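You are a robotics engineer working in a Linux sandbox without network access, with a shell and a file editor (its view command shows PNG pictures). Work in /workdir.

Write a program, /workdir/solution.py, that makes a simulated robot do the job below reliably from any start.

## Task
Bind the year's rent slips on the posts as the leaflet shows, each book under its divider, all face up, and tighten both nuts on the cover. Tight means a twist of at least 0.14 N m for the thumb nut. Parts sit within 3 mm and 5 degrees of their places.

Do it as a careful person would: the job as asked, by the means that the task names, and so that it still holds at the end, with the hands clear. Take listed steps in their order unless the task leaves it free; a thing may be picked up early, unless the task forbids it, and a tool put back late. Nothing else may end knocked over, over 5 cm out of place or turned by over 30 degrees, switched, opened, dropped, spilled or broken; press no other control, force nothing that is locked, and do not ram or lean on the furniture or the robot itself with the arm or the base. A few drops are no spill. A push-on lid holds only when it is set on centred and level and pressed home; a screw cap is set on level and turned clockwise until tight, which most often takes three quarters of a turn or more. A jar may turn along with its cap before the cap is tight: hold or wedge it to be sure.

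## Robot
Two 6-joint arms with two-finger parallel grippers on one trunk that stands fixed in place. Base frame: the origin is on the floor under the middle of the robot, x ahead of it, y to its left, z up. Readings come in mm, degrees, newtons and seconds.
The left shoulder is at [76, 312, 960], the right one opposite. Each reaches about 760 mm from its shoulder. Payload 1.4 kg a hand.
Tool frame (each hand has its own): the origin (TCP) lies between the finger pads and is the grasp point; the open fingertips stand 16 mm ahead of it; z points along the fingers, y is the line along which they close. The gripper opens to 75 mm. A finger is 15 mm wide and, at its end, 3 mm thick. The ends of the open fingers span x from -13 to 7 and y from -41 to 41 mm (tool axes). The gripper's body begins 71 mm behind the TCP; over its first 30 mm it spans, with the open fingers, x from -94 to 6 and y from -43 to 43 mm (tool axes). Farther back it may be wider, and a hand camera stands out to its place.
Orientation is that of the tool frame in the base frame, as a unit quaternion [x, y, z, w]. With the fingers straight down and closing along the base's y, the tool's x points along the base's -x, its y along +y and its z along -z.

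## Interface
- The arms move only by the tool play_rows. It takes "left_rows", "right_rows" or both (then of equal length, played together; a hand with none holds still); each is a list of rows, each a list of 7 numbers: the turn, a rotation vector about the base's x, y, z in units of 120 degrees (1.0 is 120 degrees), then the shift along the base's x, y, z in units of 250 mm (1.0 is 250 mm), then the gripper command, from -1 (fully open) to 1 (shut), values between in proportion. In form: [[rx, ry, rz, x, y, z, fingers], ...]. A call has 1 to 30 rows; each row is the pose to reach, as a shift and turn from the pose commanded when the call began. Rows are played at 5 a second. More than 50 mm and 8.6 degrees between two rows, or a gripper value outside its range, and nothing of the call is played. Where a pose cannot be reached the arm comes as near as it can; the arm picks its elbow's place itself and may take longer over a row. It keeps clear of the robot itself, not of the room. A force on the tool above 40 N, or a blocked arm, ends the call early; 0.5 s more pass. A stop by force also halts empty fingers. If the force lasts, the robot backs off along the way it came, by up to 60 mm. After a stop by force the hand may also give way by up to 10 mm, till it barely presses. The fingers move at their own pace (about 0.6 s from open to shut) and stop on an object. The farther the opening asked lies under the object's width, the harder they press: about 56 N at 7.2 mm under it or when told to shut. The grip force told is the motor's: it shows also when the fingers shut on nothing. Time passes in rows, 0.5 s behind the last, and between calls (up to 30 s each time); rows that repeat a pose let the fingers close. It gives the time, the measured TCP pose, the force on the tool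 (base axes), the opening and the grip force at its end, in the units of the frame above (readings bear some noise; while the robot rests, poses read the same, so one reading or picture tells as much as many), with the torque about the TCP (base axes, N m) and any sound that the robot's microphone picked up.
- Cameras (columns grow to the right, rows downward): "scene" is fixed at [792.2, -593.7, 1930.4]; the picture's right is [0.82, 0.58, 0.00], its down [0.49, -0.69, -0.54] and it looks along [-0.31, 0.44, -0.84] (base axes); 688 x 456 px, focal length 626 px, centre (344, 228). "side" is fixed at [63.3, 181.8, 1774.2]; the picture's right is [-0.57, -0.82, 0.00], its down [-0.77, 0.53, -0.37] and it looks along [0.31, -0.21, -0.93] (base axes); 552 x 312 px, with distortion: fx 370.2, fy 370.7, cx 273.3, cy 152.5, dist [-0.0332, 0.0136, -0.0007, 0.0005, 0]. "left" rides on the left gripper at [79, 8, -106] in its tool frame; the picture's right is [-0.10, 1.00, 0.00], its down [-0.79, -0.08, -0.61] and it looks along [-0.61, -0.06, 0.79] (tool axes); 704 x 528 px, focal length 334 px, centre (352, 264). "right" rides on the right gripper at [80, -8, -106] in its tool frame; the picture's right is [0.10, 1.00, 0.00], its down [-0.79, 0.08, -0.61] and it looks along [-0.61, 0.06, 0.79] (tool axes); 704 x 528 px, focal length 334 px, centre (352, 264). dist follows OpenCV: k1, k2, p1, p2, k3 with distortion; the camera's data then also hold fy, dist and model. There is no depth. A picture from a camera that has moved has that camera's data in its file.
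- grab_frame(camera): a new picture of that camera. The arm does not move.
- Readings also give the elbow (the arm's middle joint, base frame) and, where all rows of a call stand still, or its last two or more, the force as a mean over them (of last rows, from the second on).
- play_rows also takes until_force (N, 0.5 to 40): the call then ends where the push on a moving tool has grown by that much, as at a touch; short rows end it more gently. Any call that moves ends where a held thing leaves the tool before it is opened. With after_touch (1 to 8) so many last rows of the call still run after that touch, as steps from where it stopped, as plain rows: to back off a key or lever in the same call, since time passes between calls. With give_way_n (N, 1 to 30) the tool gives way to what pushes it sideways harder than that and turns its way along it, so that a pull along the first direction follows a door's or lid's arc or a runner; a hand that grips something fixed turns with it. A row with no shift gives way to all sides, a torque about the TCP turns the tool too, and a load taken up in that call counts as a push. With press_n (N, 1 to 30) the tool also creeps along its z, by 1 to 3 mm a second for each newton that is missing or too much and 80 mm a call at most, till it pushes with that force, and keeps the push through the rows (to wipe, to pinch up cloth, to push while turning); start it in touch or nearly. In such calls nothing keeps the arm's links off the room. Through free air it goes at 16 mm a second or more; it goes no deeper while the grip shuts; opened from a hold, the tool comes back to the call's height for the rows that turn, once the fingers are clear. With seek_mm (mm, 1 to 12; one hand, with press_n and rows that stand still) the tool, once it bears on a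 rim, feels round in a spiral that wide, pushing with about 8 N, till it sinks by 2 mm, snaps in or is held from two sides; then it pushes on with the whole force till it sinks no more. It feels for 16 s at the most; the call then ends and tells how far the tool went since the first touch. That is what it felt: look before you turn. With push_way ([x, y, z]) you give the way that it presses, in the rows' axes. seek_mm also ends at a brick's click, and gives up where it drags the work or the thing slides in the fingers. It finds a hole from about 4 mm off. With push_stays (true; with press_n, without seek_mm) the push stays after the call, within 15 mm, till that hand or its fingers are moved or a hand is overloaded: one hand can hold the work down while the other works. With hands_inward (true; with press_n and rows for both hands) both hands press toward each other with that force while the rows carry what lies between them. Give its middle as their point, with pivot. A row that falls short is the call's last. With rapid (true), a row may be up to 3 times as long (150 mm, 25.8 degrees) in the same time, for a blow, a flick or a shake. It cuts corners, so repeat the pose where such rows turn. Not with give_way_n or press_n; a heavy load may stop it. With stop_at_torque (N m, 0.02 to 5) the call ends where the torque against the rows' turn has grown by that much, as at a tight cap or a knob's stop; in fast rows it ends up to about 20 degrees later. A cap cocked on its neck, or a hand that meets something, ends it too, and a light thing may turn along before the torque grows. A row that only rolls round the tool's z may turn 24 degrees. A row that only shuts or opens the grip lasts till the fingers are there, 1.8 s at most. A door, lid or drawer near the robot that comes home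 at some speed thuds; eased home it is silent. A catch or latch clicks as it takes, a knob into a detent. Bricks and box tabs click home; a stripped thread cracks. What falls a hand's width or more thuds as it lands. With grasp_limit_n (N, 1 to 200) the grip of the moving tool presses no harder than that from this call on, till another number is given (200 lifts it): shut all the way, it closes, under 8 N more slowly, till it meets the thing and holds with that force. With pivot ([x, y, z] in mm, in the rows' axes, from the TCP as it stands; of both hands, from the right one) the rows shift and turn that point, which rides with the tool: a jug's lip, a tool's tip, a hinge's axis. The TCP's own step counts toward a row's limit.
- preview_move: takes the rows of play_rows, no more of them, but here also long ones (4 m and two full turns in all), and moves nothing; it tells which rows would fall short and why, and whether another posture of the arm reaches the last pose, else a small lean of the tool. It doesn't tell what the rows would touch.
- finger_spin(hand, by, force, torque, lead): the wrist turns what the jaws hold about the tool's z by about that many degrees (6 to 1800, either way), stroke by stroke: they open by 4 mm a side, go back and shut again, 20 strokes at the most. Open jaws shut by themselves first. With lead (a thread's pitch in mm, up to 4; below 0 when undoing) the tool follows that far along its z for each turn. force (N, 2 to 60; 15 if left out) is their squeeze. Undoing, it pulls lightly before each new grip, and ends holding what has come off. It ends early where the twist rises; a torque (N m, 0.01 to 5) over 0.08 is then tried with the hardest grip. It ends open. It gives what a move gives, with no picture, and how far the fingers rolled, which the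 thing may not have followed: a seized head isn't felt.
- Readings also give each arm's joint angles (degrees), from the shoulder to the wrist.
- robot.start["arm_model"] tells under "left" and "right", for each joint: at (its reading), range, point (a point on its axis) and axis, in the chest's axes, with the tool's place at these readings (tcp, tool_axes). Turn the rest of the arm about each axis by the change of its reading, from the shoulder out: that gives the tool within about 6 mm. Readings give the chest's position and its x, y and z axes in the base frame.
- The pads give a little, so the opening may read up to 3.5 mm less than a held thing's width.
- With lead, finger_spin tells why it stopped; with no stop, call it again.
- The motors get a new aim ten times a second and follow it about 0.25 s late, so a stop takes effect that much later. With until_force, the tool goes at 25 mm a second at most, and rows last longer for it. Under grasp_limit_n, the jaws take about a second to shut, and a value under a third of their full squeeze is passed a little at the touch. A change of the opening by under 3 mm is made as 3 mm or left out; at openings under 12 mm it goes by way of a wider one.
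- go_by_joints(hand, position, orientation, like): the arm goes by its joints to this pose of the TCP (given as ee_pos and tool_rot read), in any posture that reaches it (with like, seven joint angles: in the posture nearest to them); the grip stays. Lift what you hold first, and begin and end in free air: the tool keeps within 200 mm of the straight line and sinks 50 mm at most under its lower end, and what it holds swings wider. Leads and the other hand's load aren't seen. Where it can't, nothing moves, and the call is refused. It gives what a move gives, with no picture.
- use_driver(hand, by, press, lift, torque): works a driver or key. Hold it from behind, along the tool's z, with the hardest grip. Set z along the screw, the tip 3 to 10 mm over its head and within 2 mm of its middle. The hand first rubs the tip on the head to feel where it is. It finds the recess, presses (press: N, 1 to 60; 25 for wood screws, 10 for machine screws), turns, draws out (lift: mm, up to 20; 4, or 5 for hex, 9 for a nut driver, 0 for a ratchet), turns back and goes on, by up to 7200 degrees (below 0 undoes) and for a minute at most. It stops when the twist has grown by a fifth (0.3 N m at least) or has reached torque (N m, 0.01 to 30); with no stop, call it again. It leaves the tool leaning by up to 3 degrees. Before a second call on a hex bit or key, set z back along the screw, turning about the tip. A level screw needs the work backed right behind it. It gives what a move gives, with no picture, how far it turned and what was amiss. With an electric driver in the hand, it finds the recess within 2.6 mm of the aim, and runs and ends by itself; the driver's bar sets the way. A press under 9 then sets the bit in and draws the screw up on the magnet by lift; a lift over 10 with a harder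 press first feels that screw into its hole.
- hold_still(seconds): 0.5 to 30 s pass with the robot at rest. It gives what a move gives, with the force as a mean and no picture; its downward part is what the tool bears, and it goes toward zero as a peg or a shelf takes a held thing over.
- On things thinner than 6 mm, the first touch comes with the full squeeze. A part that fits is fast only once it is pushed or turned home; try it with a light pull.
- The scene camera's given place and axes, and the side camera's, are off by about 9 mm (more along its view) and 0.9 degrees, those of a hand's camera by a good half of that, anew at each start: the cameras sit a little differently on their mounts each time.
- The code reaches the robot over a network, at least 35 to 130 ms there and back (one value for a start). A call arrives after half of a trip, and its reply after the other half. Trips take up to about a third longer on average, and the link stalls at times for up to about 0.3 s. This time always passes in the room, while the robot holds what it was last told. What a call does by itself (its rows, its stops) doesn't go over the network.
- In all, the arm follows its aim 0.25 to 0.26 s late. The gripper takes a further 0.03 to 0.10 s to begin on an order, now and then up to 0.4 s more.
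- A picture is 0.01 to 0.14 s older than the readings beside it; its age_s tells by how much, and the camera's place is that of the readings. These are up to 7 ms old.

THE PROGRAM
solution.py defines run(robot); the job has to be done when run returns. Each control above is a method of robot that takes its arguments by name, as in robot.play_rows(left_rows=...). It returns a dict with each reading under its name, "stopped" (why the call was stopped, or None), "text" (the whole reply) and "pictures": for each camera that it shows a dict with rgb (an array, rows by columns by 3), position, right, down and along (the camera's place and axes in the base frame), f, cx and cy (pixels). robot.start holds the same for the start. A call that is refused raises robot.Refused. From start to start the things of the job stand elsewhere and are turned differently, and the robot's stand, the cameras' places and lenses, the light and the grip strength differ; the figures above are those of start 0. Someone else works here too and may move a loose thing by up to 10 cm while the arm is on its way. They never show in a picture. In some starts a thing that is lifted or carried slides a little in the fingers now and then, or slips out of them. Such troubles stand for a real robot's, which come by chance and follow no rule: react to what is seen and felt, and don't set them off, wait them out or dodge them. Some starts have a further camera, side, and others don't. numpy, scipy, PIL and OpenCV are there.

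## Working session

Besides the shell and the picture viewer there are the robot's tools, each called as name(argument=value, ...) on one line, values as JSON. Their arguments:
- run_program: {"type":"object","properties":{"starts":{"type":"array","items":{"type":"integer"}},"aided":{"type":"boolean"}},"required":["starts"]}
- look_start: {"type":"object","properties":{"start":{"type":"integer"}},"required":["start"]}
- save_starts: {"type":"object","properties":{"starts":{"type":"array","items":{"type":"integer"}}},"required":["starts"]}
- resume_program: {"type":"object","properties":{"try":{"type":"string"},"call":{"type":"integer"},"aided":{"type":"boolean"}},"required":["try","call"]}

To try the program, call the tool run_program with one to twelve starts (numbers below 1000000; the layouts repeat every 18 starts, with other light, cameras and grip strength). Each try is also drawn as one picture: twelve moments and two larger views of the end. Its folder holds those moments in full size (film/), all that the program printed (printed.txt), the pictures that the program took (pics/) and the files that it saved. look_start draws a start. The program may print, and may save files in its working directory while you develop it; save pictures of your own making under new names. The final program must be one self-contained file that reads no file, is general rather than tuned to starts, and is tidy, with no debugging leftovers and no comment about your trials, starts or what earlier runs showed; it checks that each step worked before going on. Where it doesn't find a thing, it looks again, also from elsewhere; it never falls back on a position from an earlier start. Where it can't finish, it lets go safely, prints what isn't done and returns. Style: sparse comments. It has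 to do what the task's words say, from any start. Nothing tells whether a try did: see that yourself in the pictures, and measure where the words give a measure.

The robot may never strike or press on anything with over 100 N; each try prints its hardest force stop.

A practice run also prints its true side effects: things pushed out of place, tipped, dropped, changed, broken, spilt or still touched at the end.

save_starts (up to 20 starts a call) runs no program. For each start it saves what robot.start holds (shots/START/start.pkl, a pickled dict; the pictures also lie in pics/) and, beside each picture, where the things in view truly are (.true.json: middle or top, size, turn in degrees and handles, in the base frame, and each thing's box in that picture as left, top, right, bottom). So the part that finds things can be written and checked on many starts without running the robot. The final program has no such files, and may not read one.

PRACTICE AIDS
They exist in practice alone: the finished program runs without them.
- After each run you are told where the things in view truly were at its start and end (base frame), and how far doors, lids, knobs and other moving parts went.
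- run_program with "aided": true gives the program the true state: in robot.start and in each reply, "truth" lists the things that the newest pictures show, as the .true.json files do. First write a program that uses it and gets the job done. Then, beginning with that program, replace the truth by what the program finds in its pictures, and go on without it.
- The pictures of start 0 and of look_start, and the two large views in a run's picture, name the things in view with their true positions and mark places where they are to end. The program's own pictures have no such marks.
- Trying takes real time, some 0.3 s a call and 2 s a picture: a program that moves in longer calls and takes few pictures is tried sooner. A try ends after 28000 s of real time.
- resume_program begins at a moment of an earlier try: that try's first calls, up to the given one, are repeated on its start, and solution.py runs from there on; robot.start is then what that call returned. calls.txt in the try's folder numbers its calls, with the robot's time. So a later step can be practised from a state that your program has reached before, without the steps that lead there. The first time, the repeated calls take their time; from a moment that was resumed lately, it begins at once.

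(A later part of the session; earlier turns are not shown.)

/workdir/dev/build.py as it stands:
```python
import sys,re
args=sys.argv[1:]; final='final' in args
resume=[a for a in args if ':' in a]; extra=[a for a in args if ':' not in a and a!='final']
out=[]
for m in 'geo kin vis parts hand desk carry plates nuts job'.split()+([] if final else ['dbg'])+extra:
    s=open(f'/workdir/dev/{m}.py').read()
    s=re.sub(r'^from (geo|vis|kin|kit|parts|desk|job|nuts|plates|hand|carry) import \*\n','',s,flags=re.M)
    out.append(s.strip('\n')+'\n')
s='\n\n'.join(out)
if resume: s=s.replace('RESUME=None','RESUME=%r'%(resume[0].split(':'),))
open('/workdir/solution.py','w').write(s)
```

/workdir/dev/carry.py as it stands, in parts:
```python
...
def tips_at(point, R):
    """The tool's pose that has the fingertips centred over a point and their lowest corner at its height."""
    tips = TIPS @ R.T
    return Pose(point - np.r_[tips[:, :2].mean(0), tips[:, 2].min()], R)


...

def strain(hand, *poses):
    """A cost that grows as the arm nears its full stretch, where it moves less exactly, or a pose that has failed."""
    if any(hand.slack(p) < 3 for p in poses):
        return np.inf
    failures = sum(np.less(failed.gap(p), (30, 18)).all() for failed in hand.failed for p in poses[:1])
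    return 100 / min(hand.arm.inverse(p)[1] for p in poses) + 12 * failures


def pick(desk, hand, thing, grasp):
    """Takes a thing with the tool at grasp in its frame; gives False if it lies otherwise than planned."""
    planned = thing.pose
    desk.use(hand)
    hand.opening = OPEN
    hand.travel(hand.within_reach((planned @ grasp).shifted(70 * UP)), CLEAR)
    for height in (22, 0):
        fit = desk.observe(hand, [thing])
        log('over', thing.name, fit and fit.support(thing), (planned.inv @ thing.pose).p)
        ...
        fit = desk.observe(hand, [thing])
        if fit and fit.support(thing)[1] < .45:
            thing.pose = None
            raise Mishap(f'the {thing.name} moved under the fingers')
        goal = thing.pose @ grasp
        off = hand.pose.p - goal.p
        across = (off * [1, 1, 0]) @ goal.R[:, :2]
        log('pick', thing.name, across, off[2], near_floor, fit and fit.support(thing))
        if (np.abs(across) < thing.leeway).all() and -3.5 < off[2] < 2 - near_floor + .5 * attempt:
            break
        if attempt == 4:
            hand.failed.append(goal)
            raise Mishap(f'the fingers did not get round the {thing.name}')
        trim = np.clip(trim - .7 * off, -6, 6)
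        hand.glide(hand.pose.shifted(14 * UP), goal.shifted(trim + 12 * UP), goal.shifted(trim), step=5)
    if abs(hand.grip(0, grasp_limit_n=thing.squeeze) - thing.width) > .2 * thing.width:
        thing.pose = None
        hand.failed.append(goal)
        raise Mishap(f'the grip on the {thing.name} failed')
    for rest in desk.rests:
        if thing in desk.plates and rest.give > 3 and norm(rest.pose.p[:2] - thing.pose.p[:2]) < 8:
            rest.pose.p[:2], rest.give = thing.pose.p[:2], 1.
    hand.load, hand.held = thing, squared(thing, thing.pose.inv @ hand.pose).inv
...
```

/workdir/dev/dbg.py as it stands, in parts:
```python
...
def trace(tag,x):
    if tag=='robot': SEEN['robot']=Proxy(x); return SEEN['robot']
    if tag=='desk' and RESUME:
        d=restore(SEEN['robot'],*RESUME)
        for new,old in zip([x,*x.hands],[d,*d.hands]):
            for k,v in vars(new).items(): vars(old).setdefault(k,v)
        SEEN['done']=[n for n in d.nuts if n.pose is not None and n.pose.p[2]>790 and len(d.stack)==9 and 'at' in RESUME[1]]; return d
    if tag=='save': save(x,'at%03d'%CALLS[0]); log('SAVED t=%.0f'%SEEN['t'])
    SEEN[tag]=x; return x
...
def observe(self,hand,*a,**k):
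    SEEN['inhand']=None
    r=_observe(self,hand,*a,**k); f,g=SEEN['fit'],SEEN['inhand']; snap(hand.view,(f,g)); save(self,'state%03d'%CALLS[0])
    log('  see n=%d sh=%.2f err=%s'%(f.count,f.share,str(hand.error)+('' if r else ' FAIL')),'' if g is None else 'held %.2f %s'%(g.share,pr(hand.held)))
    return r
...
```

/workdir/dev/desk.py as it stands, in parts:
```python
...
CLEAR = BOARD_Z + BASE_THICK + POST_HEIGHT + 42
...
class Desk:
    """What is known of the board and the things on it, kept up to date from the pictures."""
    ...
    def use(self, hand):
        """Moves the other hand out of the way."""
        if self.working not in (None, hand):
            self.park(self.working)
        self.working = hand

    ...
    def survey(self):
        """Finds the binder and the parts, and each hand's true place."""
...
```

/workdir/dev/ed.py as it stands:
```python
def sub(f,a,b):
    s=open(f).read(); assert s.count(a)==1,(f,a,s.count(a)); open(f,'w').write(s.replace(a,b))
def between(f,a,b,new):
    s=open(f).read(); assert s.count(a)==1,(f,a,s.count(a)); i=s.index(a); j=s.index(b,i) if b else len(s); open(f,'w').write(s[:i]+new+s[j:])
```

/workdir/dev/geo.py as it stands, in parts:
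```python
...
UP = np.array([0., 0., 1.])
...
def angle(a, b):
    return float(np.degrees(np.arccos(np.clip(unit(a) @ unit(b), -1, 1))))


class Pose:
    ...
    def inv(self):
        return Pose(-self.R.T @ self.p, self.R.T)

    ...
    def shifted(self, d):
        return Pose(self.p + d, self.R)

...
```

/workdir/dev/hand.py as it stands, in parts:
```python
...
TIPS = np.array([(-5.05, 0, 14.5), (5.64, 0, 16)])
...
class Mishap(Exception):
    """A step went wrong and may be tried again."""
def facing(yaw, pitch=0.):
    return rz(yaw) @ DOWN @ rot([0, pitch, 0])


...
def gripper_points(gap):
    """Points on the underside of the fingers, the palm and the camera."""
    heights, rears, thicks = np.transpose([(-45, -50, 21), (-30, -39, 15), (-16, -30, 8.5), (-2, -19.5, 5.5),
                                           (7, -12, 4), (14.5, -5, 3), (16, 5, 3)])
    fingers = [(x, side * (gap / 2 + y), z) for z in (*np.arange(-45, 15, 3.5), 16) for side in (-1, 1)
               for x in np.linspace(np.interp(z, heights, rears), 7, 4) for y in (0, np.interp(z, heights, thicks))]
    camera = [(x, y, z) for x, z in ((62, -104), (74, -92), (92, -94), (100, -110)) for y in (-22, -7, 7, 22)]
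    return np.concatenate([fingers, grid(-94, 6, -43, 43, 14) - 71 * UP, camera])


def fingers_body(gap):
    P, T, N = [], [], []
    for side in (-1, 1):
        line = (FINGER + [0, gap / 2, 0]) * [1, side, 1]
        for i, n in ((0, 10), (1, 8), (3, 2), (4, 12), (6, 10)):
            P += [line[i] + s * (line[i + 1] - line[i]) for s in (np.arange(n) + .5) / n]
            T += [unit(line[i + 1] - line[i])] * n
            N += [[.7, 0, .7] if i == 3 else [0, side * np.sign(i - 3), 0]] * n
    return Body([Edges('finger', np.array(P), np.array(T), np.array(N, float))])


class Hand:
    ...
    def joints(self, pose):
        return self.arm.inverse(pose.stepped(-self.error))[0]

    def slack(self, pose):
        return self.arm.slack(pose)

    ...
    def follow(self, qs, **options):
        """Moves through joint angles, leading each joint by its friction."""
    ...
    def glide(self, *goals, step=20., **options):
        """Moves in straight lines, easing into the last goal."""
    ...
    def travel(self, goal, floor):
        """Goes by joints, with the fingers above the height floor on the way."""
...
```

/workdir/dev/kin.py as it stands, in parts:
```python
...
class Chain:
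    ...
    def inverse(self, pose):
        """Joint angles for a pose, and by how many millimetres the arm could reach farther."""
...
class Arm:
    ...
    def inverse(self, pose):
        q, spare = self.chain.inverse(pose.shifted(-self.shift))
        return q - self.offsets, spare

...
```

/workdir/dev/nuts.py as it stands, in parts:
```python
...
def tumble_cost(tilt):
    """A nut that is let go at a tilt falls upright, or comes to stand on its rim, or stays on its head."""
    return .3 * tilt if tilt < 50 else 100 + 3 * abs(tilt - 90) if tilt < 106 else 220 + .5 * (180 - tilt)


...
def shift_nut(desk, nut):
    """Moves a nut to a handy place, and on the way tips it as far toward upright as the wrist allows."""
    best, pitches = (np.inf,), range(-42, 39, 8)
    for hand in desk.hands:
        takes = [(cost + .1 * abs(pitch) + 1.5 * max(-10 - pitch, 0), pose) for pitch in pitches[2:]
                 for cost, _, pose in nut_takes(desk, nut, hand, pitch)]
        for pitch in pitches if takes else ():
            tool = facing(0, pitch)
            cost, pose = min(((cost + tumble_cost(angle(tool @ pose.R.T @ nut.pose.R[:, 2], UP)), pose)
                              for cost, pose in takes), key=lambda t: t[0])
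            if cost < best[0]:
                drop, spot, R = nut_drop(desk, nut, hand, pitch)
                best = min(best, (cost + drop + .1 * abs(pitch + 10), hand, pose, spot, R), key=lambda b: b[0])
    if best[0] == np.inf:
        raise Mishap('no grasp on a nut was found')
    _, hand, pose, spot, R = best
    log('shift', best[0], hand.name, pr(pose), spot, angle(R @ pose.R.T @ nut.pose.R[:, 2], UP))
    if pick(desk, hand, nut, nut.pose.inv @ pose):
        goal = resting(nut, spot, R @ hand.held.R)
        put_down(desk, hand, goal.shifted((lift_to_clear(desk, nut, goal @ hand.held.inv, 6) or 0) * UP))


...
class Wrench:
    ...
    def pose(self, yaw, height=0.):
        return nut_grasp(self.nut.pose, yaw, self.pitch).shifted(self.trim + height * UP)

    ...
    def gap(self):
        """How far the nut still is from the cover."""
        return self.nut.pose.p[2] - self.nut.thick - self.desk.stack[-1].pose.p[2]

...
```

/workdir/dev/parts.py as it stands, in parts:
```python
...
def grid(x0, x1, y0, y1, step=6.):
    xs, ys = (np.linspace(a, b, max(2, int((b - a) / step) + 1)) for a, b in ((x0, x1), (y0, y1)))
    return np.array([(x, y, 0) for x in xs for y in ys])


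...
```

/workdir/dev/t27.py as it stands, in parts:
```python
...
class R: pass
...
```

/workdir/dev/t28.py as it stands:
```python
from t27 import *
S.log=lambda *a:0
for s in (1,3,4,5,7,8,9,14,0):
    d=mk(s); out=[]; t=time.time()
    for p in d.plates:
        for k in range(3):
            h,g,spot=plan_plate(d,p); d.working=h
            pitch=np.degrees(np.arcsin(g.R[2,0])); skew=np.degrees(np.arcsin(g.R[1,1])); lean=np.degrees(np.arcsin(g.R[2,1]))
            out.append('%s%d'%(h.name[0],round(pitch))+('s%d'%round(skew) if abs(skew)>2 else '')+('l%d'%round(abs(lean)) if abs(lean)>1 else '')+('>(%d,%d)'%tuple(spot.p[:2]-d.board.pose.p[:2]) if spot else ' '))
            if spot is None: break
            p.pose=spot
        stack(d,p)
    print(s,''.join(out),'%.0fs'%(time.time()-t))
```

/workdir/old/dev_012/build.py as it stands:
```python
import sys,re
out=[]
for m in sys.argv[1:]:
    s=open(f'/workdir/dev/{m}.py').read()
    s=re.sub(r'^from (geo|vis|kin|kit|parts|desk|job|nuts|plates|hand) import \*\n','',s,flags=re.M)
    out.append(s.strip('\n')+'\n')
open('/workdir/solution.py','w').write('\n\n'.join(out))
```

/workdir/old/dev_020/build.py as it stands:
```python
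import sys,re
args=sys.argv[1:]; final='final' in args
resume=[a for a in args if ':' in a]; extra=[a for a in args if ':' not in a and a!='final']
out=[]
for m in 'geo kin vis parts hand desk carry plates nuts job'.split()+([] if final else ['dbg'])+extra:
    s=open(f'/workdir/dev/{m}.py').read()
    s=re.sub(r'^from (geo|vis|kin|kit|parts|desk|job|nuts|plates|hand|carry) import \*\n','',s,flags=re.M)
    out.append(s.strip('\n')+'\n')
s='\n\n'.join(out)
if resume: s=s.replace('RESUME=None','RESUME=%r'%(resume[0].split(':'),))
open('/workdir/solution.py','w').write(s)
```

```bash
cd /workdir/dev; sed -i "s/log('SAVED t=%.0f'%SEEN\['t'\])/log('SAVED t=%.0f'%SEEN.get('t',0))/" dbg.py; python3 build.py 024:at360; grep -c "SEEN.get('t',0)" ../solution.py
```

```text
1
```

resume_program(try="024_start5", call=360)

```text
start 5: the program ran to its end; ended at 987 s after 231 calls; force stops 8, the hardest at 46 N; side effects: none; picture: runs/028_start5/film.png
truly, at the start (base frame, mm): yellow slip book middle [537.0, 175.0, 757.0], turned -88.0 degrees; yellow divider middle [321.0, -300.0, 754.0], turned -91.0 degrees; green slip book middle [321.0, 19.0, 757.0], turned -92.0 degrees; green divider middle [537.0, -300.0, 754.0], turned -88.0 degrees; blue slip book middle [321.0, -139.0, 757.0], turned -89.0 degrees; blue divider middle [429.0, 170.0, 754.0], turned -92.0 degrees; red slip book middle [429.0, -295.0, 757.0], turned -91.0 degrees; red divider middle [321.0, 170.0, 754.0], turned -89.0 degrees; binder cover middle [541.0, 10.0, 755.0], turned -90.0 degrees; thumb nut middle [242.0, -62.0, 736.0], turned -90.0 degrees; thumb nut middle [455.0, -156.0, 751.0], turned -86.0 degrees; post binder middle [437.0, -60.0, 777.0], turned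 -90.0 degrees; binder work board middle [429.0, -60.0, 741.0], turned -90.0 degrees
truly, at the end (base frame, mm): yellow slip book middle [437.0, -59.0, 755.0], turned -90.0 degrees; yellow divider middle [438.0, -64.0, 760.0], turned -90.0 degrees; green slip book middle [438.0, -59.0, 766.0], turned -90.0 degrees; green divider middle [438.0, -65.0, 771.0], turned -91.0 degrees; blue slip book middle [437.0, -60.0, 777.0], turned -91.0 degrees; blue divider middle [438.0, -64.0, 782.0], turned -90.0 degrees; red slip book middle [438.0, -60.0, 788.0], turned -91.0 degrees; red divider middle [438.0, -65.0, 793.0], turned -90.0 degrees; binder cover middle [438.0, -59.0, 797.0], turned -90.0 degrees; thumb nut middle [313.0, -141.0, 751.0], turned -166.0 degrees; thumb nut middle [454.0, -100.0, 806.0], turned -150.0 degrees
Trying again: the fingers did not get round the nut.
Trying again: the fingers did not get round the nut.
Trying again: the fingers did not get round the nut.
Trying again: the fingers did not get round the nut.
Trying again: the fingers did not get round the nut.
Trying again: the fingers did not get round the nut.
Trying again: the fingers did not get round the nut.
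Trying again: the fingers did not get round the nut.
Trying again: the fingers did not get round the nut.
Trying again: the fingers did not get round the nut.
Trying again: the fingers did not get round the nut.
Trying again: the fingers did not get round the nut.
Stopped: a step kept failing. Not done: tightening 2 of the nuts.
```

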